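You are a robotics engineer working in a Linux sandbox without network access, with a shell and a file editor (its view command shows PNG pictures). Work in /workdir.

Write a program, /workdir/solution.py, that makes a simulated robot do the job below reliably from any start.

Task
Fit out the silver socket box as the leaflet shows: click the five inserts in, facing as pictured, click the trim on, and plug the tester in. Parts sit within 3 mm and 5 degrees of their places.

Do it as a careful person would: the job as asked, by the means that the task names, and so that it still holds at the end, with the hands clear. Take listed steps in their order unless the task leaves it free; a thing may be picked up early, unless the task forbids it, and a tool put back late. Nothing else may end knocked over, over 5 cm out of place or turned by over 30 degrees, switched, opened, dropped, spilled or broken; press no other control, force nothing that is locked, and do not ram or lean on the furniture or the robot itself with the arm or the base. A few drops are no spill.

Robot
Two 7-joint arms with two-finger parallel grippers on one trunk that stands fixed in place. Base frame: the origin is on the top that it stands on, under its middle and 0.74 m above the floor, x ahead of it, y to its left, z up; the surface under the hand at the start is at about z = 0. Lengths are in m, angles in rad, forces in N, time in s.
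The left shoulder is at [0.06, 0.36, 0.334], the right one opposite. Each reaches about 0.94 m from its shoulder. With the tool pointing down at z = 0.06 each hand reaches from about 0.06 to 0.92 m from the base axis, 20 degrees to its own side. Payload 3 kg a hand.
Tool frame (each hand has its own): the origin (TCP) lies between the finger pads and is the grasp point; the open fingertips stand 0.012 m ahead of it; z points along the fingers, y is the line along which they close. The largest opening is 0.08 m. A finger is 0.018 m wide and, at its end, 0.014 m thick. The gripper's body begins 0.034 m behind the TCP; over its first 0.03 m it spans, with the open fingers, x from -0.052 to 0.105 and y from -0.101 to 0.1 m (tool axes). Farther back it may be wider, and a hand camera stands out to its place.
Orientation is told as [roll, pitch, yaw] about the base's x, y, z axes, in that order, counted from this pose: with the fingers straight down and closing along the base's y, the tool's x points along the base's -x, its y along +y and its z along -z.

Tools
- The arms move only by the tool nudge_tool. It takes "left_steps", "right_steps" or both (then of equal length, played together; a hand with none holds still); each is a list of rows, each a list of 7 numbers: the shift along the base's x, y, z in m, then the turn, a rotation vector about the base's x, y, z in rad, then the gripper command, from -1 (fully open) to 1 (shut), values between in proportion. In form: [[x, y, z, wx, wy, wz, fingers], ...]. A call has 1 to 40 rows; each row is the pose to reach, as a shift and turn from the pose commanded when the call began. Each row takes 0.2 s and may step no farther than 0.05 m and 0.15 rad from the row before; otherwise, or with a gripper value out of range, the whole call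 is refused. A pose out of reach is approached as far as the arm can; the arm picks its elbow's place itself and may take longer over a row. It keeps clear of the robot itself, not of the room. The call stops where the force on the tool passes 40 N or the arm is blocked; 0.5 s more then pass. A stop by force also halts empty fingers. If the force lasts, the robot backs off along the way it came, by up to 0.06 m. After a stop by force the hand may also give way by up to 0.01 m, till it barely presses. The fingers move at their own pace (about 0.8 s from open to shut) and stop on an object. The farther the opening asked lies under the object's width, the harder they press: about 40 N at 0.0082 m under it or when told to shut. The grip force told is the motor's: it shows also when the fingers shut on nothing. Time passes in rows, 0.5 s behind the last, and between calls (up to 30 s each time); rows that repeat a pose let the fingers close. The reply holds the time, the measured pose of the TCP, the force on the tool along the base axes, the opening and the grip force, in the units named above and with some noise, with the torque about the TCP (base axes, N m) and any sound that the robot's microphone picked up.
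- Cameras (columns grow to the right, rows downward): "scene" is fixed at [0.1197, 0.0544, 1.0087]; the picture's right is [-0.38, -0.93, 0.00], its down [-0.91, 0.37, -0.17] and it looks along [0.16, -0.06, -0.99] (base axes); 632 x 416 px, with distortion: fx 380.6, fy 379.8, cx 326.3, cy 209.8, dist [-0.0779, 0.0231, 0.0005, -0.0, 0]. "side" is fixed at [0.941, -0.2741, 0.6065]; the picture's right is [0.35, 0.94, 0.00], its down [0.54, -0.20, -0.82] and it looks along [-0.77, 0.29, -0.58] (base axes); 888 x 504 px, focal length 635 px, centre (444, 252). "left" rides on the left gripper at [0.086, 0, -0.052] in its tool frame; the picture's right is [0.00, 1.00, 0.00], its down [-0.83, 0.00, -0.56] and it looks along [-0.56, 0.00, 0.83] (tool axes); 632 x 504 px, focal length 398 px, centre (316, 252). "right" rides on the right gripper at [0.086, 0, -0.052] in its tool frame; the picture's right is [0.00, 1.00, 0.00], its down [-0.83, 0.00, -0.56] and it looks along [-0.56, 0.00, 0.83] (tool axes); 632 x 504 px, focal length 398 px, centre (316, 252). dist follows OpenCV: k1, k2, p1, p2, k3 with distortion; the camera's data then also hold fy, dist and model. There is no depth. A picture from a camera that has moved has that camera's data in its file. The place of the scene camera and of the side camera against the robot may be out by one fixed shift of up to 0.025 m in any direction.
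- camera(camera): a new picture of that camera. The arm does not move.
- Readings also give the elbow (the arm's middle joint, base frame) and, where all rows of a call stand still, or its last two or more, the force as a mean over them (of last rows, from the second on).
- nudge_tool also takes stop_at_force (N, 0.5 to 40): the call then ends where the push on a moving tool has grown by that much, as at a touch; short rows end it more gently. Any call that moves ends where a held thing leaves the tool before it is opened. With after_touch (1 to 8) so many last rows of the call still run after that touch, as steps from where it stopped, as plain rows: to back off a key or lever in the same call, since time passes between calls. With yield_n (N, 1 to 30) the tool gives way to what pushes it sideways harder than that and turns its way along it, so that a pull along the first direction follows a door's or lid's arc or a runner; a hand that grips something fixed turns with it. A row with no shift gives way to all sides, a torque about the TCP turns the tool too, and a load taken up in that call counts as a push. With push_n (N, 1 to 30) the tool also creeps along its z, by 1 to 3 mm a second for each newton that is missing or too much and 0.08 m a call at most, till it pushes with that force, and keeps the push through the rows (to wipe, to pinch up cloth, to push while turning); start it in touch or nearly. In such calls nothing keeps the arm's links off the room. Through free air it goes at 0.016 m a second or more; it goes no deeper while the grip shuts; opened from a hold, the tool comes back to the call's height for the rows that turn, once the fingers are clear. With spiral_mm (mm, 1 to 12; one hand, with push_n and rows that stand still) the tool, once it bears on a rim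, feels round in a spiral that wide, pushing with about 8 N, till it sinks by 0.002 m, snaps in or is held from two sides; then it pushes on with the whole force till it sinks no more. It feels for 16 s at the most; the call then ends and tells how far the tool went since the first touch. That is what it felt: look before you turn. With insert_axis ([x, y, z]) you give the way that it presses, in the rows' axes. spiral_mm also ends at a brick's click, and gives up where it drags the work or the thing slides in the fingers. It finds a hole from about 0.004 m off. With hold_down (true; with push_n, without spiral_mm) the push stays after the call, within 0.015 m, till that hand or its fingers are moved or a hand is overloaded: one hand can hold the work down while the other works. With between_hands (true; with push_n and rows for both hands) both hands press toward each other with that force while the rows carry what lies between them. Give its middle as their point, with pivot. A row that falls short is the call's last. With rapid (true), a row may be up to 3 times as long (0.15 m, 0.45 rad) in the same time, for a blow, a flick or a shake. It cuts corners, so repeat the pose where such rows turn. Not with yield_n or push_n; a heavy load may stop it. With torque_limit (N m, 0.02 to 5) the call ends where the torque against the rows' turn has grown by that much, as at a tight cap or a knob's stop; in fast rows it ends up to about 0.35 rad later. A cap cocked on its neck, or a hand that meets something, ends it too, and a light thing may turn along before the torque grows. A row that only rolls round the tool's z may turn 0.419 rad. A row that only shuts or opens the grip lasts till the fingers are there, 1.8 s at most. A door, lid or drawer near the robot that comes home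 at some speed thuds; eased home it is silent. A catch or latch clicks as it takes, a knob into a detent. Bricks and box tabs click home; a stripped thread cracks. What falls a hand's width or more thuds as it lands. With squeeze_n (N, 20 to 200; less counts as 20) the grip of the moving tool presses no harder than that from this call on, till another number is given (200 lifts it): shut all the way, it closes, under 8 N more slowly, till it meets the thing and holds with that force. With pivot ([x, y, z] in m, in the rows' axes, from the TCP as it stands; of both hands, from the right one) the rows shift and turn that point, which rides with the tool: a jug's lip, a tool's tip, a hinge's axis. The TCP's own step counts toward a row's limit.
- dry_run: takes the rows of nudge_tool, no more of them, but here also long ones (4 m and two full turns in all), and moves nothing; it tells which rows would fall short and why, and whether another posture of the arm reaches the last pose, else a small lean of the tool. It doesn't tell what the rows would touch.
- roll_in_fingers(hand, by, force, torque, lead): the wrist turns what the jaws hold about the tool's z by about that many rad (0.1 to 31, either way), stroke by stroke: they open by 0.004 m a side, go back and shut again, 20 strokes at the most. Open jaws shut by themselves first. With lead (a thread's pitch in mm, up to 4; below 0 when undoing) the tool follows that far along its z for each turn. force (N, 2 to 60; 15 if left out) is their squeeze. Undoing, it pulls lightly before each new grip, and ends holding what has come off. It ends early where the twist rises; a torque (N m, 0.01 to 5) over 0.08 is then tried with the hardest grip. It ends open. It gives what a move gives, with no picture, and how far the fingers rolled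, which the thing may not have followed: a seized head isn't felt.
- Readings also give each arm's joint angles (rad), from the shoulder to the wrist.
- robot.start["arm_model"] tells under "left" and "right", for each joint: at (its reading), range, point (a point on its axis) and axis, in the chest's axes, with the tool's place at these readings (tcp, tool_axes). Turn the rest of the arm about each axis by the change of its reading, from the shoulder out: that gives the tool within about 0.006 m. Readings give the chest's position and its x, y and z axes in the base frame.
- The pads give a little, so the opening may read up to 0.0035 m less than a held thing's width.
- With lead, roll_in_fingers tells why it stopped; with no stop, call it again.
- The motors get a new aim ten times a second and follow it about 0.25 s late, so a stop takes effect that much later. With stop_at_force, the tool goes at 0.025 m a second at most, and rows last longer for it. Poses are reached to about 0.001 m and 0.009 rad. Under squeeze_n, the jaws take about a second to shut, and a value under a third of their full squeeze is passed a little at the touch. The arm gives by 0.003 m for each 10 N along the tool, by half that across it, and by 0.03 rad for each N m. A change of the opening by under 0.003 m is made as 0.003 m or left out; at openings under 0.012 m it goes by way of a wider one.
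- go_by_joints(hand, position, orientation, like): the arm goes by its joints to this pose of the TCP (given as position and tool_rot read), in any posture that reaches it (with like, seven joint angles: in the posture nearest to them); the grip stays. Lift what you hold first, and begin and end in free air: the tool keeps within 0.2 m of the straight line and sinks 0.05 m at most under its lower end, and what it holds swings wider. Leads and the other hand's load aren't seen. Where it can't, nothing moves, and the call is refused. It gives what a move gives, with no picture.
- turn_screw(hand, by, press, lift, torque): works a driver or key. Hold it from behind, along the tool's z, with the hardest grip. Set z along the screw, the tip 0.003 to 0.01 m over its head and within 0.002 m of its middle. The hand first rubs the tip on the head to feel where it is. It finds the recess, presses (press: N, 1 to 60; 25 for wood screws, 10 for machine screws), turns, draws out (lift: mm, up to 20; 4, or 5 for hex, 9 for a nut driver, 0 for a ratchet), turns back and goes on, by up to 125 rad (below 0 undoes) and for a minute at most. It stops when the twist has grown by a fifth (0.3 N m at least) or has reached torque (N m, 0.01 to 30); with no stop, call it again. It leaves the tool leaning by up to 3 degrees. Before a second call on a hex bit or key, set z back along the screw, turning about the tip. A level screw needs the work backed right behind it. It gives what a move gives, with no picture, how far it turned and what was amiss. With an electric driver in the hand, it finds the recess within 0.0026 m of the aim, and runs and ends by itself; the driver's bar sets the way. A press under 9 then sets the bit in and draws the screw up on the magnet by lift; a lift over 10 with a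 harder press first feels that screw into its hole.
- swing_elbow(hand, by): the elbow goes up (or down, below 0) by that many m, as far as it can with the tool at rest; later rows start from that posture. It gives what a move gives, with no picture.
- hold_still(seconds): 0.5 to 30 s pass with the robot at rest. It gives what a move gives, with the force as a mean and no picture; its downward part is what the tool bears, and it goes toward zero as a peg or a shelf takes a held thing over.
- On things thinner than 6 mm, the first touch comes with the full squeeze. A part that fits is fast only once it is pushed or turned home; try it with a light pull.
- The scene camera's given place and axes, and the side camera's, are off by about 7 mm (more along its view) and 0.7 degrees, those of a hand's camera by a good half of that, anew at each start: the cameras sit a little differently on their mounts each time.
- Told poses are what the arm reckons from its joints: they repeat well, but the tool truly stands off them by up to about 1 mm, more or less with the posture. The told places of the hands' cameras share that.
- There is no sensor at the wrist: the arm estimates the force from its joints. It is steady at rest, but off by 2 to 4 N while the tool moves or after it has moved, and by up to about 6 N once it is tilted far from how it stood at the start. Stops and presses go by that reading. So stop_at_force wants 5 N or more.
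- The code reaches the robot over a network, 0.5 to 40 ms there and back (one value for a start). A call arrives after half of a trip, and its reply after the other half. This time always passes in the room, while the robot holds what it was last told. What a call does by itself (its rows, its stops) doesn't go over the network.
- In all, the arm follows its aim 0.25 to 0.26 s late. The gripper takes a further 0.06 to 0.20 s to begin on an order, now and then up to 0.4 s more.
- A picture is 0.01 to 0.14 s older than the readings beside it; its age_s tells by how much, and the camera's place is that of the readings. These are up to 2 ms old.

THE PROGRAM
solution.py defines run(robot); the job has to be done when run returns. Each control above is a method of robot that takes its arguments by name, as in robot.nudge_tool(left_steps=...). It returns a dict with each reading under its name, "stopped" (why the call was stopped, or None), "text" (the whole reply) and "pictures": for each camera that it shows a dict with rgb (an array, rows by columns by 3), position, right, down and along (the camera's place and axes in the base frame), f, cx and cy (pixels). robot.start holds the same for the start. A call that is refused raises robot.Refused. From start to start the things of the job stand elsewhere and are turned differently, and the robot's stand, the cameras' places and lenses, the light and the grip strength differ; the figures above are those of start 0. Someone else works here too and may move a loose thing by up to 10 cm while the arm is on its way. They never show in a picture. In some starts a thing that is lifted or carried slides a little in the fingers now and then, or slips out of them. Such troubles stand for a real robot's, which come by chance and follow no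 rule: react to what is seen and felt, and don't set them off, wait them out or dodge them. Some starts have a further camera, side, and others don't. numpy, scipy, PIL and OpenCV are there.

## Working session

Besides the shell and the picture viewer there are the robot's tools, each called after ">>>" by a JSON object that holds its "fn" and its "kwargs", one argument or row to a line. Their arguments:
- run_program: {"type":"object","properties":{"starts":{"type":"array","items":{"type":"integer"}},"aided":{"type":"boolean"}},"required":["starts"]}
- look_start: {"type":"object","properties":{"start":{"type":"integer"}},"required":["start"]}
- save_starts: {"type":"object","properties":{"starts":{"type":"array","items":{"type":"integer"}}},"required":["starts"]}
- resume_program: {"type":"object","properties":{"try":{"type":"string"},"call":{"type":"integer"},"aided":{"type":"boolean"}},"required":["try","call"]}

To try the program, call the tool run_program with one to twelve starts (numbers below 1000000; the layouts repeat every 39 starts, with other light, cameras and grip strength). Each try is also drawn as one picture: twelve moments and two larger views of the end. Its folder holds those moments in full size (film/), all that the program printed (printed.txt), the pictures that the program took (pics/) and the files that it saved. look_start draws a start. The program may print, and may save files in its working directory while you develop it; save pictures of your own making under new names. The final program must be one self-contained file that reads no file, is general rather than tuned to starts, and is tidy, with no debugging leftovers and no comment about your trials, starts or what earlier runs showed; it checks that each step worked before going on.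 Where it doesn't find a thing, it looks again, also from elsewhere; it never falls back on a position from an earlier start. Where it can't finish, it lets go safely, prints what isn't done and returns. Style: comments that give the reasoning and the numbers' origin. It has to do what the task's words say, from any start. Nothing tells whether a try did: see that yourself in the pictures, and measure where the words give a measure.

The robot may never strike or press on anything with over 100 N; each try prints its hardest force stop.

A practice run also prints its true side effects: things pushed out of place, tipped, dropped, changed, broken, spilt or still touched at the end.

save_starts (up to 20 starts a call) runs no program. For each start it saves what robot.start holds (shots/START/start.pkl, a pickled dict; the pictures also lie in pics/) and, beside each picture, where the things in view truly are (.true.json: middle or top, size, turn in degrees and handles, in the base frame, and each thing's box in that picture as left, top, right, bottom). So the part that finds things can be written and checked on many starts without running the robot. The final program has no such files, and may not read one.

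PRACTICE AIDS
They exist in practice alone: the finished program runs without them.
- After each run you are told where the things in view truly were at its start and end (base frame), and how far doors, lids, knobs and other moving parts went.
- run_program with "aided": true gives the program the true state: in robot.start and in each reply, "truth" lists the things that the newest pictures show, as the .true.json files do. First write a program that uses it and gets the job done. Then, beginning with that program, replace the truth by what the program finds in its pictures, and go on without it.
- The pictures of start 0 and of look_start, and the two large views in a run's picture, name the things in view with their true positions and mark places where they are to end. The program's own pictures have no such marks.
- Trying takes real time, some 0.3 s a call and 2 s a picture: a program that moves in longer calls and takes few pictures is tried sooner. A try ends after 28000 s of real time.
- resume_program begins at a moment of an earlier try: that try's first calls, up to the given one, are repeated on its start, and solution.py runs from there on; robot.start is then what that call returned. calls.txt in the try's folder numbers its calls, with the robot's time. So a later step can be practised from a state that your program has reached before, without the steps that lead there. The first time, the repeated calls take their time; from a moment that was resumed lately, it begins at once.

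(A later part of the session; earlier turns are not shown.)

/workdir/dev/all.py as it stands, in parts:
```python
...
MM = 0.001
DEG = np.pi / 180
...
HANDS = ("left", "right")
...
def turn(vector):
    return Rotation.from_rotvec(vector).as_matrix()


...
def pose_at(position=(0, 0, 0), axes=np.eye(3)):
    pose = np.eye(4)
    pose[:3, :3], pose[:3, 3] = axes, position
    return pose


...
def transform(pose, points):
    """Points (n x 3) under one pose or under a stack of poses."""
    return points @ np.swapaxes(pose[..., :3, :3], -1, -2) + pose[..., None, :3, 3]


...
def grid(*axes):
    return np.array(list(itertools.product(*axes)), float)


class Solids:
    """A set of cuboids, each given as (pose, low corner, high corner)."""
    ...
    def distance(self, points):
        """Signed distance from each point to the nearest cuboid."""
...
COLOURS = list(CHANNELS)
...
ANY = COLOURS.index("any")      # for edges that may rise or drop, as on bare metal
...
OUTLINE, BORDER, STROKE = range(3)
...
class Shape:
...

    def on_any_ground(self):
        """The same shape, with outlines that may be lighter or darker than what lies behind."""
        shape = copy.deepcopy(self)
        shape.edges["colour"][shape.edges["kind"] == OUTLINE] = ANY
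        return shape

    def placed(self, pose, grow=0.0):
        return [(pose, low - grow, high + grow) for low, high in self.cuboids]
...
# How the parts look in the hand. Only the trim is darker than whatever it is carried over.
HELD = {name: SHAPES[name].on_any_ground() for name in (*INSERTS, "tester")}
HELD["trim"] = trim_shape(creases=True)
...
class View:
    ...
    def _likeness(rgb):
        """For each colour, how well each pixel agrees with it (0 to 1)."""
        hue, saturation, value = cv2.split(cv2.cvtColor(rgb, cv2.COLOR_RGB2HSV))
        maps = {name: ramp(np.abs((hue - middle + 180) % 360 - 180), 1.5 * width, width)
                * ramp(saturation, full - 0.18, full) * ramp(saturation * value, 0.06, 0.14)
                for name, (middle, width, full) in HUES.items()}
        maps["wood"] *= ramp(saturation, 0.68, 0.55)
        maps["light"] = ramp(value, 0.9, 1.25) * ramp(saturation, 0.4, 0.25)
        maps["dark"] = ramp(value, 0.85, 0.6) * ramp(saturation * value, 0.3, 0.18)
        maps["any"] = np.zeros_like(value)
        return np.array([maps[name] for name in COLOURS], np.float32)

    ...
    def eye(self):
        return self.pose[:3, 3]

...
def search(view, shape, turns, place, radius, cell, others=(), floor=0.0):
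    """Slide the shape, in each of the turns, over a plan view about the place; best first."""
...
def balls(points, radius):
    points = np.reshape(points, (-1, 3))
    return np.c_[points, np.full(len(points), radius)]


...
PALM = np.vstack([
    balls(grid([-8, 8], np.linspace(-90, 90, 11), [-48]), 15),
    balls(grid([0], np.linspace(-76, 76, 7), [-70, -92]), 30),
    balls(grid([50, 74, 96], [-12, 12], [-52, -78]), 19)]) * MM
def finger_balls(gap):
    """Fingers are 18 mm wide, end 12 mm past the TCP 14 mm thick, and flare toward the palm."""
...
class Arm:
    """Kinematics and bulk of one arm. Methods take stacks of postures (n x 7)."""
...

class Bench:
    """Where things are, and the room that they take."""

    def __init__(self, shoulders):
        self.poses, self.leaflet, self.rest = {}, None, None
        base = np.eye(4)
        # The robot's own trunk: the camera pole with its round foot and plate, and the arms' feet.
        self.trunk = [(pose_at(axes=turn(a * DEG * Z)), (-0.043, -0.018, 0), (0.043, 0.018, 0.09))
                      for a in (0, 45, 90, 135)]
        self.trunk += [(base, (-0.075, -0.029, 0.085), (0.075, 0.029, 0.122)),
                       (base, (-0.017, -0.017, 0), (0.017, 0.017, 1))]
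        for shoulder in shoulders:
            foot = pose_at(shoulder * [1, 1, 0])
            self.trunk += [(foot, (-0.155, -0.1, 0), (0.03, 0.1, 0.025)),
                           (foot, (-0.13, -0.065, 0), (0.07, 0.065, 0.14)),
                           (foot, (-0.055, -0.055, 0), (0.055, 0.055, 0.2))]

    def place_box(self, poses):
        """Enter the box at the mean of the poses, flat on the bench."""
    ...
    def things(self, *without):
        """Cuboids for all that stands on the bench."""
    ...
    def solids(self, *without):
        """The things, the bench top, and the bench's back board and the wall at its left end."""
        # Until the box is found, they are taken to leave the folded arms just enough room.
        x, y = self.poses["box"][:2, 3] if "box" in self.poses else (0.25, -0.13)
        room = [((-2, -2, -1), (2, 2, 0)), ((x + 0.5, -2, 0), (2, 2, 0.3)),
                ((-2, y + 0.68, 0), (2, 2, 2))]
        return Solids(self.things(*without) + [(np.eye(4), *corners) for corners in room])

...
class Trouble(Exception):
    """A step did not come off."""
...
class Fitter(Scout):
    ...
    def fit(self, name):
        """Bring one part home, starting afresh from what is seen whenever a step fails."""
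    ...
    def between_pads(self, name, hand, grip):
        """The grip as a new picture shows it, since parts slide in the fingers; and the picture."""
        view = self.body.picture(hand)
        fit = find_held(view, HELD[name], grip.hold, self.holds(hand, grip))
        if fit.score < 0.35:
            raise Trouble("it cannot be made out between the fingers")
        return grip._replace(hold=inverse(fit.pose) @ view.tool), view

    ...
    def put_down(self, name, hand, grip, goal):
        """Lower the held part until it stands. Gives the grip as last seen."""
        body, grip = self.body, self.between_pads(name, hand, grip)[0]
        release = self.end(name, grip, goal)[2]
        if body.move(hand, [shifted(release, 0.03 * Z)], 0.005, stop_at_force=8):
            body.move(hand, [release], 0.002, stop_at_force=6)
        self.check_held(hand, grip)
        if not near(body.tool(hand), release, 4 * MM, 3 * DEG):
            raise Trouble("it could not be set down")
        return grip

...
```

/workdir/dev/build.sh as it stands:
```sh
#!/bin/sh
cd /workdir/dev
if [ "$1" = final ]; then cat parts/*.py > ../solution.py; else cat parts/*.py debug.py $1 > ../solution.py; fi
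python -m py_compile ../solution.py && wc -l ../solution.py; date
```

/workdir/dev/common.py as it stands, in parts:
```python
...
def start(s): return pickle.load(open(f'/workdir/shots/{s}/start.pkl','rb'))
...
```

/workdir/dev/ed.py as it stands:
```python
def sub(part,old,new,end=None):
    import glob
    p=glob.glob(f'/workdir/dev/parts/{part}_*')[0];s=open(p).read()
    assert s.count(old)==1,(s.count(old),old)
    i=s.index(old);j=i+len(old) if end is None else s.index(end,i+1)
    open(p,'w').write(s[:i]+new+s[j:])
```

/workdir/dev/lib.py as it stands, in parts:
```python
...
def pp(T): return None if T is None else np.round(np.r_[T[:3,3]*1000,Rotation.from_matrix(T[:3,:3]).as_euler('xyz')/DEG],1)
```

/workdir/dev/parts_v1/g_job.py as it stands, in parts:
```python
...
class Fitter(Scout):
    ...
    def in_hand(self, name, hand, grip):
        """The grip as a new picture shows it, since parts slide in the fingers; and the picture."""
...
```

```bash
cd /workdir/dev; cat > v3.py <<'EOF'
from lib import *
import re,collections
D=pickle.load(open(glob.glob('../runs/028*/dry.pkl')[0],'rb'));C=collections.Counter();H=[]
for P,t in D:
    m=re.search(r'\(row (\d+): ([^;]*);',t)
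    C[m.group(2) if m else t[:30]]+=1
    if m and 'body' in m.group(2) and int(m.group(1))>1: H.append((P[int(m.group(1))-1],'no clear posture' in t))
print(C,len(H))
S=start(12);arms={h:Arm(S['arm_model'][h],pose_at(S['chest position'])) for h in HANDS};b=Bench([a.shoulder for a in arms.values()]);so=Solids(b.trunk)
if __name__=='__main__':
  for p,nc in sorted(H,key=lambda h:h[0][1,3]>.16):
    c=transform(p,PALM[:,:3]);d=so.distance(c)-PALM[:,3];k=d.argmin()
    print(pp(p),nc,'%.0f'%(d.min()*1000),PALM[k,:3]*1000,np.round(c[k]*1000))
EOF
python v3.py | sed 's/  */ /g' | awk 'NR==1||NR%2==0'
```

```text
Counter({"the arm would meet the robot's body": 304, 'the arm would meet the other arm': 49, 'every row is in reach': 24, 'joint 7 at its end (1 is at the shoulder)': 10, 'the arm is stretched': 5, 'joint 4 at its end (1 is at the shoulder)': 4, 'joint 5, 7 at its end (1 is at the shoulder)': 2, 'joint 1, 7 at its end (1 is at the shoulder)': 1, 'joint 5 at its end (1 is at the shoulder)': 1}) 238
[ 128.2 31.3 47. -177.2 -6.8 -64.3] True -39 [ 0. 76. -70.] [ 53. 4. 113.]
[215.9 4.8 112.9 176.4 -4.4 79.5] True 43 [ -8. -90. -48.] [123. 11. 154.]
[ 85.6 33.7 36.7 -173.1 -14.1 -138.1] True -37 [ 74. 12. -52.] [ 29. 7. 103.]
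[ 54.1 34.3 109.7 153.1 7.7 -95.5] True -22 [ 0. 76. -70.] [ 17. 25. 206.]
[ 70.2 76.7 30.7 -160.6 -0.6 127.3] True -16 [ -8. -90. -48.] [ 21. 28. 106.]
[ 71.7 -25.2 43.1 177.7 32.2 -50.6] True -1 [ -8. 0. -48.] [ 85. -38. 88.]
[ 56. 45.3 46.6 -178. 9.4 -103.6] True -30 [ 0. -25.3333 -70. ] [ 75. 29. 116.]
[ 60.1 46.5 80.2 -156.2 -34.8 144.1] True -7 [ -8. -54. -48.] [ 78. -4. 130.]
[ 85.5 -59.1 42.6 162.5 -8.7 -110.1] True -24 [ -8. 90. -48.] [ 25. -17. 113.]
[ 95.6 65.7 52.2 179.9 -0. -33.4] True -30 [ -8. 90. -48.] [ 39. -5. 100.]
[ 67.9 -62.1 57.9 169.1 2.7 -110.9] True -15 [ -8. 90. -48.] [ -4. -29. 122.]
[ 63.9 -2.8 78.3 -173. -39.5 -142.8] True -17 [ 96. 12. -52.] [ 19. -14. 178.]
[ 57.2 -36.8 102.4 154.4 -23.6 -112.1] True -21 [ 8. 90. -48.] [ 11. 10. 181.]
[ 69.2 -31.3 50.7 -179.2 -26.4 -172.3] True -22 [ 50. 12. -52.] [ 46. -22. 119.]
[155.7 90.3 44.4 174.7 -2.9 102.6] True 9 [ 0. -76. -92.] [ 75. 68. 129.]
[ 98. -20.1 30.7 154.7 -3.4 -123.5] True -31 [ 8. 72. -48.] [ 59. 1. 105.]
[ 93.2 -62.1 28.8 -175.9 -8.9 137.9] True -30 [ 96. -12. -52.] [ 23. -10. 96.]
[ 77.1 21.3 66.2 -174.2 -26.2 128.3] True -21 [ 8. -36. -48.] [ 62. -10. 116.]
[ 77.7 41.4 90.6 166.1 -1.4 -68.1] True -22 [ 8. 90. -48.] [ 10. 7. 159.]
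[ 63.9 -3.6 117.2 -153.3 -5.1 85.9] True -27 [ 8. -90. -48.] [ 5. 1. 201.]
[ 70. -46.4 34.6 174.7 0.4 -78.3] True -13 [ 0. 0. -70.] [ 76. -46. 104.]
[ 104.3 40.8 34.9 -179.3 2.7 179. ] True -27 [ 96. -12. -52.] [ 6. 31. 82.]
[ 74. 61.1 28.6 -150. -46. 144. ] True -2 [ 8. -90. -48.] [ 88. -16. 94.]
[ 127.9 -4.9 22.7 -179.7 0.3 -104. ] True -38 [ 0. 76. -92.] [ 54. 13. 114.]
[ 87.1 -29.6 28. -139.1 -1.9 81.7] True -23 [ 8. -72. -48.] [ 65. -21. 112.]
[ 54.6 -33.4 39.7 -174.1 13.4 -26.4] True -27 [ 0. -25.3333 -70. ] [ 78. -25. 110.]
[ 66.7 27. 95. 165.6 4.9 -100.4] True -20 [ 0. 76. -92.] [ 15. 27. 203.]
[ 70.7 -45.4 52. 161.1 -7.6 -135.7] True -24 [ -8. 54. -48.] [ 58. -9. 113.]
[ 87.2 40.2 69.7 167.9 -5.9 -46.5] True -12 [ 8. 36. -48.] [ 71. 21. 125.]
[ 98.3 -18.6 82.8 -179. -0.9 123.9] False -5 [ 50. -12. -52.] [ 62. 16. 136.]
[ 81.5 -20.5 58.6 -179.2 -16.5 154.8] True -29 [ 96. -12. -52.] [ 7. 2. 136.]
[171.6 284.7 92.9 155.3 6. -64.7] True 18 [ -8. 54. -48.] [145. 273. 160.]
[198.8 265.8 88.8 175.8 14.7 -91.3] True 19 [ -8. 72. -48.] [130. 262. 142.]
[ 109.6 226.5 79.4 -173.1 9.8 -41.2] True 16 [ 0. -76. -70.] [164. 268. 157.]
[ 135. 226.3 82. 158.1 -51.4 -155.9] True 14 [ 8. 90. -48.] [159. 309. 137.]
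[211.6 335.3 102.2 170.2 18.9 -69.1] True 11 [ -8. 90. -48.] [141. 295. 164.]
[ 123.2 183.5 32.5 171.5 2.2 -139.5] True 31 [ -8. 90. -48.] [ 74. 250. 93.]
[ 211.5 345.5 32.7 143. -30. -179.3] True -3 [ 96. -12. -52.] [146. 304. 110.]
[ 238.6 287. 106.1 176. 4.6 -105.8] True 14 [ 8. 90. -48.] [152. 299. 159.]
[ 188.3 270.4 28.8 179.9 -15.7 -163. ] True 10 [ 74. 12. -78.] [137. 267. 124.]
[ 201.9 317.2 68.1 137.8 -8.7 -106.6] True 32 [ 8. 90. -48.] [171. 333. 164.]
[ 194.7 245. 29.4 165.3 4.6 -162.5] True 11 [ 0. 76. -70.] [171. 296. 116.]
[ 142.5 203.3 53. 133.8 25.5 -162.5] True 60 [ 96. -12. -78.] [ 61. 110. 53.]
[ 234.9 330.6 54.2 177.9 -5.1 -130.3] True 20 [ 8. 90. -48.] [165. 385. 106.]
[123.3 268.6 66.7 161.9 40.3 -64. ] True 28 [ -8. -18. -48.] [161. 265. 102.]
[ 159.3 240.9 115.8 159.2 -30.8 -127.6] True -4 [ 8. 90. -48.] [126. 308. 186.]
[ 210.6 258.6 96. -179.2 2.7 -179.9] True 5 [ 96. 12. -52.] [112. 271. 143.]
[ 176.9 299.8 73.1 142.5 -26.4 -152.9] True 21 [ 74. 12. -52.] [147. 260. 150.]
[ 89.6 184.8 31.8 -173.2 -21.9 121.6] True 22 [ 96. 12. -52.] [ 68. 254. 114.]
[ 205.8 234.8 54. 170.3 0.2 -122.4] True 1 [ -8. 90. -48.] [142. 285. 117.]
[ 186.6 322.2 114.2 173. -0.3 -159.9] True -16 [ 74. 12. -52.] [115. 302. 168.]
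[ 81.5 250.3 96.2 169.9 28.3 -94.6] True 46 [ -8. -36. -48.] [124. 234. 136.]
[ 133.8 222.3 70.8 -161.5 -22.3 99.1] True -2 [ 96. -12. -52.] [128. 291. 156.]
[168.1 287.4 28.5 154.6 11.8 -71.9] True 9 [ 0. 76. -70.] [137. 257. 122.]
[ 129.3 196.1 57.8 -178.1 -1.3 -119.2] True 29 [ 0. 76. -92.] [ 61. 236. 147.]
[ 209.1 278.3 31.7 -179.9 -6.1 -169.2] True 1 [ 74. 12. -52.] [140. 277. 91.]
[ 78.1 176.1 20.9 -171.1 1.5 -18.5] True 25 [ -8. -90. -48.] [ 98. 255. 82.]
[ 19.8 224.2 93.7 135.9 -14.3 -146.3] True 22 [ -8. 90. -48.] [ 29. 268. 186.]
[ 165.4 277.1 59.8 -168. 19.1 -28.4] True 33 [ -8. 0. -48.] [168. 265. 107.]
[ 156.7 245.3 93.1 -178.8 -26.8 -178.6] True 23 [ 8. 90. -48.] [168. 337. 138.]
[ 85.5 233.2 94.8 -174.5 19.8 -86.1] True 54 [ -8. -54. -48.] [135. 226. 147.]
[ 158.4 253.1 55.6 -157.5 -31.3 113.7] True -1 [ 96. -12. -52.] [144. 307. 150.]
[ 216.7 276.7 57.2 177.4 -2.7 -172.6] True 2 [ 96. 12. -52.] [123. 274. 114.]
[ 173.1 329. 63.8 172.5 -46.9 -173.6] True 12 [ 96. 12. -52.] [146. 331. 170.]
[ 197.3 273.9 90.9 158.4 -27.4 -127.3] True 25 [ 8. 90. -48.] [162. 337. 164.]
[ 138.8 189. 49.1 -159.4 -13.3 109.6] True 1 [ 96. 12. -52.] [139. 277. 114.]
[ 89.4 219.7 116.7 -171.7 -30.9 143.6] True 13 [ 8. 90. -48.] [155. 291. 150.]
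[ 173.4 247.8 102. 167.5 23.8 -116.5] True 25 [ -8. 90. -48.] [ 95. 265. 166.]
[164.9 308.1 56.7 135. 22.5 -61.4] True 21 [ -8. 72. -48.] [162. 278. 138.]
[181.4 307. 69.6 166. 12. -55. ] True 11 [ -8. 54. -48.] [151. 280. 130.]
[ 143.2 259.8 81.3 148.2 -36.7 -179.3] True 35 [ 50. 12. -52.] [134. 242. 152.]
[ 174.1 205.9 31. 171.1 -2.4 -155.6] True 3 [ 8. 90. -48.] [136. 278. 93.]
[195. 341.2 112.9 154. 34.2 -59.2] True 42 [ -8. 90. -48.] [164. 276. 186.]
[192.1 310.7 65.4 139.5 35.4 -94. ] True 23 [ -8. 90. -48.] [151. 265. 147.]
[151.6 215. 30.7 171.9 -25.7 102.9] True 2 [ 96. 12. -52.] [142. 278. 120.]
[ 43.6 175.6 69.5 168.9 -7.2 -163.2] True 24 [ -8. 90. -48.] [ 36. 256. 132.]
[ 261.4 347.4 23.4 -179.1 0.9 -100.8] True 25 [ 0. 76. -92.] [185. 360. 114.]
[ 109.7 256.3 72.1 -162.9 -46.5 112.6] True -8 [ 96. 12. -52.] [122. 297. 174.]
[ 54.7 204.6 109. -170.6 7.1 -28. ] True 14 [ -8. -90. -48.] [ 92. 276. 172.]
[169.9 282.6 51.7 158.4 11.7 -74.4] True 12 [ 0. 50.6667 -70. ] [154. 260. 134.]
[ 189.5 286.4 63.8 137.5 13.7 -124.6] True 10 [ 8. 90. -48.] [144. 280. 155.]
[ 84.2 212.1 22.5 -176.5 2. -69.6] True 34 [ 0. -76. -70.] [152. 235. 97.]
[224.5 288.4 46.1 158.6 -5.2 -96.4] True 14 [ 8. 90. -48.] [159. 295. 124.]
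[ 84. 232.1 34.2 -178.3 27.2 -52.3] True 23 [ -8. -72. -48.] [149. 263. 82.]
[ 42.5 213.6 116.9 138.2 -23.3 -152.6] True 25 [ -8. 90. -48.] [ 66. 266. 202.]
[147.3 267.3 60.6 176.2 28.1 -39.1] True 32 [ -8. 0. -48.] [161. 260. 107.]
[ 168.6 316.7 106.3 -162.4 -49.3 158.8] True 18 [ 96. -12. -52.] [149. 329. 214.]
[ 188.8 259.1 30.8 -179. -6.8 -19.2] True 27 [ 0. -25.3333 -92. ] [186. 285. 123.]
[ 203. 253.8 33.2 -171.9 5.3 -173.6] True 8 [ 74. 12. -78.] [120. 268. 102.]
[230.2 344.4 56.5 169. 14.1 -68.1] True 15 [ -8. 90. -48.] [160. 308. 121.]
[ 251.2 294.7 78.2 -177.1 -1.1 145.9] True 18 [ 96. -12. -52.] [167. 340. 132.]
[ 195. 338.9 88.7 167. -31.4 -139.2] True 20 [ 96. 12. -52.] [154. 303. 184.]
[ 241. 346.1 31.9 166.2 -4.4 -110.3] True 24 [ 8. 90. -48.] [169. 370. 100.]
[169.4 344.2 106. 174.8 14.3 -15.1] True 22 [ -8. 54. -48.] [162. 295. 159.]
[ 141.6 221.8 44.8 149.2 -6.8 -169.5] True 7 [ 8. 90. -48.] [134. 274. 133.]
[154.3 257.7 40.3 171.9 18.2 -92.3] True 30 [ 0. 50.6667 -70. ] [113. 235. 113.]
[ 78.1 247.7 119.5 153.3 7.2 -101.2] True 33 [ -8. 90. -48.] [ 20. 257. 203.]
[156.3 315.7 86.1 168.2 -44.1 163.5] True -18 [ 96. -12. -52.] [116. 304. 188.]
[166.6 244.3 55.3 179.9 -2.9 -63.3] True 29 [ 0. 0. -92.] [165. 248. 147.]
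[ 200.1 282.2 47.9 -159.9 -16.2 129.1] True 7 [ 96. -12. -52.] [156. 346. 126.]
[ 174.3 209.4 88.6 -179.9 -1. 155.2] True 16 [ 96. 12. -52.] [ 93. 260. 142.]
[104.9 222.1 59.7 160.5 -11.5 156.6] True 0 [ 8. 90. -48.] [139. 282. 135.]
[240.6 258.1 55.2 178.3 -1. 155.3] True 2 [ 96. -12. -52.] [149. 286. 109.]
[ 239.5 280.8 49.7 -179. -9.6 145. ] True 14 [ 96. -12. -52.] [163. 321. 117.]
[213.5 308.4 63. 155.7 -20.3 179.1] True -6 [ 96. 12. -52.] [141. 299. 145.]
[205.3 278.5 43.4 172.7 23.9 -93.4] True 13 [ -8. 90. -48.] [121. 267. 101.]
[ 182.6 276.8 30.2 -175.2 5.1 -34.8] True 31 [ 0. 0. -70.] [184. 268. 100.]
[203.5 348.8 25.4 168.4 -39.5 161.7] True 6 [ 96. -12. -52.] [155. 341. 124.]
[103.1 239.3 36.6 150.6 23.5 -72.2] True 34 [ -8. -36. -48.] [156. 254. 62.]
[103. 180.8 73.5 174.5 -10.1 118. ] True 17 [ 96. 12. -52.] [ 69. 259. 142.]
[ 134.1 199.8 36.2 167.4 16.4 -140. ] True 28 [ -8. 90. -48.] [ 76. 252. 102.]
[ 69.5 168.1 23.1 -171.4 -11.9 98.1] True 22 [ 96. 12. -52.] [ 77. 254. 92.]
[ 137.3 271.9 112.6 -144.6 10. -24.1] True 23 [ 0. -76. -70.] [162. 284. 212.]
[ 130. 218.2 64.6 153.6 9.6 -128. ] True 31 [ -8. 90. -48.] [ 80. 250. 148.]
[ 178.5 275.7 110.3 128.5 0.6 -133.1] True 36 [ 8. 90. -48.] [159. 282. 211.]
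[ 171.3 235.4 57.3 154.3 2.5 -114. ] True 16 [ -8. 90. -48.] [118. 264. 140.]
[ 194.3 227.7 21.1 166.9 10.4 -128.5] True 8 [ -8. 90. -48.] [132. 272. 89.]
[ 114. 230.4 36.4 -173.3 -43.4 132.9] True 8 [ 96. 12. -52.] [103. 268. 139.]
[126.5 256.9 115.1 174.7 -34.4 145.6] True 0 [ 96. 12. -52.] [ 90. 291. 213.]
```

```bash
cd /workdir/dev; cat > v4.py <<'EOF'
from v3 import *
rows=[]
for p,nc in H:
    if p[1,3]<.16: continue
    B=np.vstack([PALM,finger_balls(.08),balls(grid([0],[0],[-.125,-.16,-.2]),.045)])
    c=transform(p,B[:,:3]);r=np.hypot(c[:,0]-.06,c[:,1]-.36)-B[:,3]
    cam=B[:,0]>.04;r2=r+cam*.02;k=r2.argmin()
    rows.append((np.degrees(np.arctan2(c[k,1]-.36,c[k,0]-.06)),c[k,2]*1000,r[k]*1000,cam[k]*1+2*(k>=len(PALM))))
R=np.array(rows)
for kind in (0,1,2):
  for z0,z1 in ((0,90),(90,120),(120,150),(150,180),(180,300)):
    for a0,a1 in ((-180,-80),(-80,-45),(-45,30)):
        m=(R[:,3]==kind)&(R[:,1]>=z0)&(R[:,1]<z1)&(R[:,0]>=a0)&(R[:,0]<a1)
        if m.any(): print(kind,z0,a0,np.sort(R[m,2]).round())
EOF
python v4.py
```

```text
Counter({"the arm would meet the robot's body": 304, 'the arm would meet the other arm': 49, 'every row is in reach': 24, 'joint 7 at its end (1 is at the shoulder)': 10, 'the arm is stretched': 5, 'joint 4 at its end (1 is at the shoulder)': 4, 'joint 5, 7 at its end (1 is at the shoulder)': 2, 'joint 1, 7 at its end (1 is at the shoulder)': 1, 'joint 5 at its end (1 is at the shoulder)': 1}) 238
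0 0 -180 [93.]
0 0 -80 [96. 98.]
0 0 -45 [92.]
0 90 -180 [ 90.  94.  94.  96.  96.  97. 114. 117.]
0 90 -80 [97. 97. 98.]
0 90 -45 [93. 93. 94. 95. 95. 96. 97. 97.]
0 120 -180 [ 92.  94.  97. 107.]
0 120 -80 [96. 96. 97. 97. 97. 98. 98. 98. 99. 99.]
0 120 -45 [ 95.  95.  96.  96.  97.  97.  97.  98. 129.]
0 150 -180 [92. 95.]
0 150 -80 [ 75.  86.  89.  96.  97. 102.]
0 150 -45 [ 75.  89.  90.  92.  93.  95.  95.  99.  99. 109.]
0 180 -180 [80. 82. 89.]
0 180 -80 [98. 99.]
0 180 -45 [69. 97.]
1 90 -180 [87. 89.]
1 90 -80 [82. 85. 86. 87. 87.]
1 90 -45 [87. 91. 93.]
1 120 -180 [82.]
1 120 -80 [82. 86. 90.]
1 120 -45 [78. 78. 81. 81. 82. 83. 83. 85. 85. 90. 93.]
1 150 -80 [ 55.  69.  78.  83.  83. 103.]
1 150 -45 [72. 73. 81.]
1 180 -180 [72.]
1 180 -80 [55. 56. 63. 94.]
1 180 -45 [55. 57. 74.]
2 0 -180 [ 99. 103. 112. 117.]
2 0 -80 [ 89. 100. 100. 101. 102. 102. 102. 102. 103. 103. 104. 104. 109. 111. 114. 114. 115. 130.]
2 0 -45 [ 90.  97. 100. 101. 101. 101. 103. 103. 103. 106. 110. 115. 125.]
2 90 -180 [ 99. 100. 104. 104.]
2 90 -80 [103. 103. 104.]
2 90 -45 [ 96.  99. 100. 100. 100. 100. 102.]
2 120 -180 [ 99. 111.]
2 120 -80 [103.]
2 120 -45 [ 99. 102. 103.]
2 150 -45 [115.]
2 180 -80 [103. 103.]
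2 180 -45 [ 98.  98.  98. 103. 104.]
```

```bash
cd /workdir/dev; cat > e1.py <<'EOF'
from ed import sub
sub('e','''class Bench:''','''def drum(place, radius, height):
    """An upright cylinder, as the four cuboids that make up an octagon."""
    half = np.array([radius, radius * np.tan(np.pi / 8)])
    return [(pose_at(place, turn(a * DEG * Z)), (*-half, 0), (*half, height)) for a in (0, 45, 90, 135)]


class Bench:''')
sub('e','''        self.trunk = [(pose_at(axes=turn(a * DEG * Z)), (-0.043''','''        self.trunk, self.shunned = drum((0, 0, 0), 0.043, 0.09), []
''','''        self.trunk += [(base, (-0.075''')
sub('e','''                           (foot, (-0.055, -0.055, 0), (0.055, 0.055, 0.2))]
''','''                           (foot, (-0.055, -0.055, 0), (0.055, 0.055, 0.2))]
            self.shunned += drum(foot[:3, 3], 0.1, 0.15)    # the robot lets no hand in there
''')
sub('e','''        return Solids(self.things(*without) + [(np.eye(4), *corners) for corners in room])''','''        return Solids(self.things(*without) + self.shunned + [(np.eye(4), *ends) for ends in room])''')
sub('c','maps["any"] = np.zeros_like(value)','maps["any"] = np.ones_like(value)')
sub('b','''    def on_any_ground(self):''','''    def in_hand(self):
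        """The same shape on any ground and in the hand's shadow, where white looks grey."""
        shape = copy.deepcopy(self)
        shape.edges["colour"][shape.edges["kind"] == OUTLINE] = ANY
        shape.patches["colour"][shape.patches["colour"] == COLOURS.index("light")] = ANY
''','        return shape\n\n    def placed')
sub('b','SHAPES[name].on_any_ground()','SHAPES[name].in_hand()')
sub('g','release, 4 * MM, 3 * DEG','release, 0.01, 3 * DEG')
sub('g','''        if fit.score < 0.35:
            raise Trouble("it cannot be made''','''        if fit.score < 0.45:
            raise Trouble("it cannot be made''')
EOF
python e1.py; ./build.sh; cat ../runs/02[34]*/log.txt | grep ^find_held | sed 's/ insert//' | awk '{print $2,$3}' | sort | awk '{a[$1]=a[$1]" "$2} END{for(k in a) print k,a[k]}' | cut -c1-150; cat all2.sh; (./all2.sh t2.py | tail -12)
```

```text
2036 ../solution.py
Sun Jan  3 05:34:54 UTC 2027
tester  0.38 0.41 0.49 0.51 0.53 0.53 0.56 0.57 0.60 0.63 0.64 0.65 0.65 0.69 0.69 0.70 0.70 0.71 0.71 0.73 0.79 0.80 0.80 0.82 0.82 0.82 0.82 0.84 0.
red  0.01 0.81 0.81 0.82 0.83 0.83 0.84 0.85 0.86 0.86 0.86 0.86 0.87 0.87 0.88 0.88 0.88 0.88 0.88 0.88 0.88 0.88 0.89 0.89 0.89 0.89 0.90 0.90 0.90 
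white  0.32 0.40 0.57 0.59 0.63 0.64 0.66 0.67 0.68 0.69 0.71 0.72 0.73 0.74 0.74 0.75 0.75 0.75 0.76 0.77 0.77 0.78 0.78 0.79 0.80 0.80 0.81 0.82 0.8
trim  0.46 0.48 0.49 0.49 0.50 0.50 0.51 0.51 0.51 0.52 0.52 0.53 0.56 0.57 0.58 0.58 0.58 0.59 0.59 0.59 0.60 0.60 0.61 0.61 0.61 0.63 0.63 0.64 0.64
black  0.72 0.75 0.77 0.77 0.78 0.78 0.79 0.79 0.80 0.81 0.82 0.83 0.83 0.83 0.84 0.84 0.84 0.85 0.86 0.86 0.86 0.87 0.89 0.89 0.90 0.91 0.91
green  0.75 0.76 0.76 0.76 0.79 0.81 0.81 0.81 0.82 0.82 0.82 0.82 0.83 0.83 0.83 0.83 0.84 0.84 0.84 0.84 0.85
blue  0.55 0.56 0.81 0.81 0.81 0.82 0.82 0.83 0.84 0.85 0.85 0.88 0.88 0.88 0.88 0.88 0.88 0.89 0.90 0.90 0.90 0.90 0.92 0.92 0.92
#!/bin/sh
cd /workdir/dev; export OMP_NUM_THREADS=1 OPENBLAS_NUM_THREADS=1
python ${1:-t2.py} $(seq 0 2 ${2:-27}) > o1.txt 2>&1 &
python ${1:-t2.py} $(seq 1 2 ${2:-27}) > o2.txt 2>&1; wait; cat o1.txt o2.txt | sort -n
16 red :r0/0  whit:r15/15+  blac:l15/15  blue:r0/0+  gree:r35/35  trim:r0/0  test:r45/45  5s
17 red :l0/0  whit:r0/0  blac:r0/0  blue:r0/0  gree:l0/0  trim:r0/0  test:l15/15 l45/45  7s
18 red :l15/15+  whit:r15/15  blac:r0/0  blue:r15/15+  gree:r15/15+  trim:r0/0  test:l0/0 l55/35  10s
19 red :r0/0  whit:r0/0  blac:l0/0  blue:r15/15+  gree:r15/15+  trim:r0/0  test:l0/0 l45/45  8s
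20 red :l15/15  whit:r0/0+  blac:l0/0+  blue:r0/0  gree:r15/15+  trim:l0/0  test:r55/35  5s
21 red :r0/0  whit:l45/45  blac:r0/0  blue:r0/0+  gree:r0/0+  trim:l0/0  test:l25/65+  5s
22 red :r15/15  whit:r0/0  blac:r0/0  blue:r0/0  gree:r0/0+  trim:r0/0  test:l0/0 r55/35  7s
23 red :r0/0  whit:r0/0+  blac:l0/0+  blue:r25/25+  gree:l45/45  trim:l0/0  test:l45/45  4s
24 red :l0/0+  whit:r0/0  blac:r15/15  blue:r0/0+  gree:r35/35  trim:l0/0  test:l0/0 r45/45  9s
25 red :r15/15  whit:r15/15+  blac:r0/0  blue:l15/15  gree:r15/15  trim:r0/0  test:r0/0 r45/45  8s
26 red :l15/15  whit:r0/0  blac:l0/0  blue:l0/0  gree:r0/0  trim:r0/0  test:r55/35  4s
27 red :l0/0  whit:l15/15  blac:r15/15  blue:l0/0  gree:r15/15  trim:l0/0  test:l0/31+  5s
```

```bash
cd /workdir/dev; python - <<'EOF'
from ed import sub
sub('g','''        if fit.score < 0.45:
            raise Trouble("it cannot be made''','''        if fit.score < 0.35:
            raise Trouble("it cannot be made''')
EOF
./build.sh; cat o1.txt o2.txt | grep -c NONE
```

```text
2036 ../solution.py
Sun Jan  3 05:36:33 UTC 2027
2
```

>>> {"fn": "run_program", "kwargs": {
  "starts": [5,12,13,6,14,22,23,24],
  "aided": true
}}

```text
start 5: the program ran to its end; ended at 232 s after 122 calls; force stops 0; side effects: none; picture: runs/029_start5/film.png
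truly, at the start (base frame, m): red breaker insert middle [0.237, -0.129, 0.019], turned 43.0 degrees; white socket insert middle [0.191, 0.378, 0.019], turned -178.0 degrees; black socket insert middle [0.458, 0.078, 0.019], turned 6.0 degrees; blue charger insert middle [0.361, 0.341, 0.019], turned 105.0 degrees; green network insert middle [0.294, 0.419, 0.019], turned 98.0 degrees; black trim frame middle [0.35, 0.087, 0.016], turned -97.0 degrees; yellow socket tester middle [0.101, 0.011, 0.018], turned -46.0 degrees; socket box leaflet middle [0.614, 0.274, 0.133], turned -88.0 degrees; trim rest middle [0.35, 0.087, 0.006], turned -97.0 degrees; keypad lock leaflet middle [0.9, -0.025, 0.133], turned 90.0 degrees
truly, at the end (base frame, m): red breaker insert middle [0.25, 0.279, 0.031], turned -90.0 degrees; white socket insert middle [0.191, 0.378, 0.019], turned -178.0 degrees; black socket insert middle [0.458, 0.078, 0.019], turned 6.0 degrees; blue charger insert middle [0.361, 0.341, 0.019], turned 105.0 degrees; green network insert middle [0.294, 0.419, 0.019], turned 98.0 degrees; black trim frame middle [0.35, 0.087, 0.016], turned -97.0 degrees; yellow socket tester middle [0.101, 0.011, 0.018], turned -46.0 degrees; socket box leaflet middle [0.614, 0.274, 0.133], turned -88.0 degrees
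red insert: no way to carry it
white insert: no way to take it
white insert: no way to take it
white insert: no way to take it
white insert: no way to take it
white insert: no way to take it
white insert: no way to take it
white insert: no way to take it
white insert: no way to take it
white insert: no way to take it
white insert: no way to take it
white insert: no way to take it
white insert: no way to take it
white insert: no way to take it
white insert: no way to take it
white insert: no way to take it
white insert: no way to take it
white insert: no way to take it
white insert: no way to take it
white insert: no way to take it
white insert: no way to take it
white insert: no way to take it
white insert: no way to take it
white insert: no way to take it
white insert: no way to take it
Stopped: the white insert could not be fitted.
Not fitted: white insert, black insert, blue insert, green insert, trim, tester

start 12: the program ran to its end; ended at 420 s after 225 calls; force stops 0; side effects: none; picture: runs/029_start12/film.png
truly, at the start (base frame, m): red breaker insert middle [0.102, -0.191, 0.019], turned -33.0 degrees; white socket insert middle [0.243, 0.059, 0.019], turned 99.0 degrees; black socket insert middle [0.351, -0.188, 0.019], turned -73.0 degrees; blue charger insert middle [0.067, 0.189, 0.019], turned 79.0 degrees; green network insert middle [0.303, 0.313, 0.019], turned 168.0 degrees; black trim frame middle [0.406, 0.132, 0.016], turned -95.0 degrees; yellow socket tester middle [0.167, 0.194, 0.018], turned -74.0 degrees; socket box leaflet middle [0.579, 0.161, 0.133], turned -95.0 degrees; trim rest middle [0.406, 0.132, 0.006], turned -95.0 degrees; keypad lock leaflet middle [0.95, -0.125, 0.133], turned 90.0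 degrees
truly, at the end (base frame, m): red breaker insert middle [0.3, 0.179, 0.031], turned -90.0 degrees; white socket insert middle [0.3, 0.127, 0.031], turned 90.0 degrees; black socket insert middle [0.3, 0.075, 0.031], turned -90.0 degrees; blue charger insert middle [0.067, 0.189, 0.019], turned 79.0 degrees; green network insert middle [0.303, 0.313, 0.019], turned 168.0 degrees; black trim frame middle [0.406, 0.132, 0.016], turned -95.0 degrees; yellow socket tester middle [0.167, 0.194, 0.018], turned -74.0 degrees
red insert: it left the fingers
red insert: it does not sit in its place
blue insert: no way to take it
blue insert: no way to take it
blue insert: no way to take it
blue insert: no way to take it
blue insert: no way to take it
blue insert: no way to take it
blue insert: no way to take it
blue insert: no way to take it
blue insert: no way to take it
blue insert: no way to take it
blue insert: no way to take it
blue insert: no way to take it
blue insert: no way to take it
blue insert: no way to take it
blue insert: no way to take it
blue insert: no way to take it
blue insert: no way to take it
blue insert: no way to take it
blue insert: no way to take it
blue insert: no way to take it
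blue insert: no way to take it
blue insert: no way to take it
blue insert: no way to take it
blue insert: no way to take it
Stopped: the blue insert could not be fitted.
Not fitted: blue insert, green insert, trim, tester

start 13: the program ran to its end; ended at 230 s after 133 calls; force stops 0; side effects: none; picture: runs/029_start13/film.png
truly, at the start (base frame, m): red breaker insert middle [0.135, 0.016, 0.019], turned 114.0 degrees; white socket insert middle [0.194, 0.293, 0.019], turned -161.0 degrees; black socket insert middle [0.274, -0.128, 0.019], turned -82.0 degrees; blue charger insert middle [0.235, 0.393, 0.019], turned -152.0 degrees; green network insert middle [0.193, 0.204, 0.019], turned -176.0 degrees; black trim frame middle [0.341, 0.19, 0.016], turned -89.0 degrees; yellow socket tester middle [0.328, -0.039, 0.018], turned 147.0 degrees; socket box leaflet middle [0.633, 0.13, 0.133], turned -90.0 degrees; trim rest middle [0.341, 0.19, 0.006], turned -89.0 degrees; keypad lock leaflet middle [0.9, -0.075, 0.133], turned 90.0 degrees
truly, at the end (base frame, m): red breaker insert middle [0.25, 0.229, 0.031], turned -90.0 degrees; white socket insert middle [0.194, 0.293, 0.019], turned -161.0 degrees; black socket insert middle [0.274, -0.128, 0.019], turned -82.0 degrees; blue charger insert middle [0.235, 0.393, 0.019], turned -152.0 degrees; green network insert middle [0.193, 0.204, 0.019], turned -176.0 degrees; black trim frame middle [0.341, 0.19, 0.016], turned -89.0 degrees; yellow socket tester middle [0.328, -0.039, 0.018], turned 147.0 degrees
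red insert: it cannot be made out between the fingers
white insert: no way to take it
white insert: no way to take it
white insert: no way to take it
white insert: no way to take it
white insert: no way to take it
white insert: no way to take it
white insert: no way to take it
white insert: no way to take it
white insert: no way to take it
white insert: no way to take it
white insert: no way to take it
white insert: no way to take it
white insert: no way to take it
white insert: no way to take it
white insert: no way to take it
white insert: no way to take it
white insert: no way to take it
white insert: no way to take it
white insert: no way to take it
white insert: no way to take it
white insert: no way to take it
white insert: no way to take it
white insert: no way to take it
white insert: no way to take it
Stopped: the white insert could not be fitted.
Not fitted: white insert, black insert, blue insert, green insert, trim, tester

start 6: the program ran to its end; ended at 583 s after 313 calls; force stops 1, the hardest at 42 N; side effects: none; picture: runs/029_start6/film.png
truly, at the start (base frame, m): red breaker insert middle [0.255, -0.256, 0.019], turned -156.0 degrees; white socket insert middle [0.221, 0.242, 0.019], turned 159.0 degrees; black socket insert middle [0.102, -0.009, 0.019], turned -176.0 degrees; blue charger insert middle [0.116, 0.085, 0.019], turned 111.0 degrees; green network insert middle [0.432, 0.338, 0.019], turned 85.0 degrees; black trim frame middle [0.434, -0.04, 0.016], turned -92.0 degrees; yellow socket tester middle [0.138, -0.176, 0.018], turned -103.0 degrees; socket box leaflet middle [0.606, -0.004, 0.133], turned -96.0 degrees; trim rest middle [0.434, -0.04, 0.006], turned -92.0 degrees
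truly, at the end (base frame, m): red breaker insert middle [0.3, 0.079, 0.031], turned -90.0 degrees; white socket insert middle [0.3, 0.027, 0.031], turned 90.0 degrees; black socket insert middle [0.3, -0.025, 0.031], turned -90.0 degrees; blue charger insert middle [0.3, -0.077, 0.031], turned -90.0 degrees; green network insert middle [0.3, -0.129, 0.031], turned -90.0 degrees; black trim frame middle [0.3, -0.025, 0.046], turned -90.0 degrees; yellow socket tester middle [0.3, 0.027, 0.059], turned -90.0 degrees
blue insert: it left the fingers
green insert: it left the fingers
All parts are fitted.

start 14: the program ran to its end; ended at 512 s after 269 calls; force stops 1, the hardest at 42 N; side effects: none; picture: runs/029_start14/film.png
truly, at the start (base frame, m): red breaker insert middle [0.175, -0.064, 0.019], turned -123.0 degrees; white socket insert middle [0.398, 0.194, 0.019], turned 50.0 degrees; black socket insert middle [0.152, -0.201, 0.019], turned 31.0 degrees; blue charger insert middle [0.159, 0.237, 0.019], turned 94.0 degrees; green network insert middle [0.285, 0.188, 0.019], turned -103.0 degrees; black trim frame middle [0.376, -0.048, 0.016], turned -90.0 degrees; yellow socket tester middle [0.153, 0.054, 0.018], turned 73.0 degrees; socket box leaflet middle [0.624, -0.127, 0.133], turned -80.0 degrees; tester stand middle [0.245, -0.245, 0.013], turned -90.0 degrees; trim rest middle [0.376, -0.048, 0.006], turned -90.0 degrees
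truly, at the end (base frame, m): red breaker insert middle [0.3, 0.079, 0.031], turned -90.0 degrees; white socket insert middle [0.3, 0.027, 0.031], turned 90.0 degrees; black socket insert middle [0.3, -0.025, 0.031], turned 90.0 degrees; blue charger insert middle [0.3, -0.077, 0.031], turned -90.0 degrees; green network insert middle [0.3, -0.129, 0.031], turned -90.0 degrees; black trim frame middle [0.3, -0.025, 0.046], turned -90.0 degrees; yellow socket tester middle [0.3, 0.027, 0.059], turned -90.0 degrees
white insert: things do not lie as they did
All parts are fitted.

start 22: the program ran to its end; ended at 555 s after 289 calls; force stops 2, the hardest at 41 N; side effects: none; picture: runs/029_start22/film.png
truly, at the start (base frame, m): red breaker insert middle [0.147, -0.071, 0.019], turned 90.0 degrees; white socket insert middle [0.138, 0.038, 0.019], turned -51.0 degrees; black socket insert middle [0.471, -0.212, 0.019], turned -40.0 degrees; blue charger insert middle [0.161, 0.153, 0.019], turned 145.0 degrees; green network insert middle [0.396, 0.306, 0.019], turned -61.0 degrees; black trim frame middle [0.393, 0.084, 0.016], turned -98.0 degrees; yellow socket tester middle [0.245, 0.027, 0.018], turned -21.0 degrees; socket box leaflet middle [0.668, 0.18, 0.133], turned -97.0 degrees; trim rest middle [0.393, 0.084, 0.006], turned -98.0 degrees; tester stand middle [0.245, -0.095, 0.013], turned -90.0 degrees
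truly, at the end (base frame, m): red breaker insert middle [0.3, 0.229, 0.031], turned -90.0 degrees; white socket insert middle [0.3, 0.177, 0.031], turned -90.0 degrees; black socket insert middle [0.3, 0.125, 0.031], turned -90.0 degrees; blue charger insert middle [0.3, 0.073, 0.031], turned -90.0 degrees; green network insert middle [0.3, 0.021, 0.031], turned -90.0 degrees; black trim frame middle [0.3, 0.125, 0.046], turned -90.0 degrees; yellow socket tester middle [0.3, 0.177, 0.059], turned -90.0 degrees
trim: it left the fingers
All parts are fitted.

start 23: the program ran to its end; ended at 525 s after 276 calls; force stops 1, the hardest at 41 N; side effects: none; picture: runs/029_start23/film.png
truly, at the start (base frame, m): red breaker insert middle [0.187, 0.009, 0.019], turned 133.0 degrees; white socket insert middle [0.088, 0.107, 0.019], turned -124.0 degrees; black socket insert middle [0.362, -0.243, 0.019], turned 154.0 degrees; blue charger insert middle [0.211, 0.337, 0.019], turned -101.0 degrees; green network insert middle [0.13, 0.212, 0.019], turned 13.0 degrees; black trim frame middle [0.363, 0.029, 0.016], turned -87.0 degrees; yellow socket tester middle [0.457, 0.019, 0.018], turned -54.0 degrees; socket box leaflet middle [0.606, -0.025, 0.133], turned -92.0 degrees; trim rest middle [0.363, 0.029, 0.006], turned -87.0 degrees
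truly, at the end (base frame, m): red breaker insert middle [0.25, 0.129, 0.031], turned -90.0 degrees; white socket insert middle [0.25, 0.077, 0.031], turned -90.0 degrees; black socket insert middle [0.25, 0.025, 0.031], turned 90.0 degrees; blue charger insert middle [0.25, -0.027, 0.031], turned -90.0 degrees; green network insert middle [0.25, -0.079, 0.031], turned -90.0 degrees; black trim frame middle [0.25, 0.025, 0.046], turned -90.0 degrees; yellow socket tester middle [0.25, 0.077, 0.059], turned -90.0 degrees
green insert: no way to carry it
All parts are fitted.

start 24: the program ran to its end; ended at 617 s after 316 calls; force stops 2, the hardest at 106 N; side effects: none; picture: runs/029_start24/film.png
truly, at the start (base frame, m): red breaker insert middle [0.322, -0.312, 0.019], turned 90.0 degrees; white socket insert middle [0.204, 0.005, 0.019], turned 9.0 degrees; black socket insert middle [0.416, -0.399, 0.019], turned -177.0 degrees; blue charger insert middle [0.378, 0.236, 0.019], turned 2.0 degrees; green network insert middle [0.188, 0.259, 0.019], turned -26.0 degrees; black trim frame middle [0.384, -0.134, 0.016], turned -87.0 degrees; yellow socket tester middle [0.234, -0.124, 0.018], turned -166.0 degrees; socket box leaflet middle [0.682, 0.059, 0.133], turned -87.0 degrees; trim rest middle [0.384, -0.134, 0.006], turned -87.0 degrees; tester stand middle [0.245, -0.245, 0.013], turned -90.0 degrees
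truly, at the end (base frame, m): red breaker insert middle [0.3, 0.079, 0.031], turned -90.0 degrees; white socket insert middle [0.3, 0.027, 0.031], turned 90.0 degrees; black socket insert middle [0.3, -0.025, 0.031], turned -90.0 degrees; blue charger insert middle [0.3, -0.077, 0.031], turned -90.0 degrees; green network insert middle [0.3, -0.129, 0.031], turned -90.0 degrees; black trim frame middle [0.3, -0.025, 0.046], turned -90.0 degrees; yellow socket tester middle [0.3, 0.027, 0.059], turned -90.0 degrees
black insert: the fingers did not get round it
tester: it cannot be made out between the fingers
tester: it left the fingers
All parts are fitted.
```

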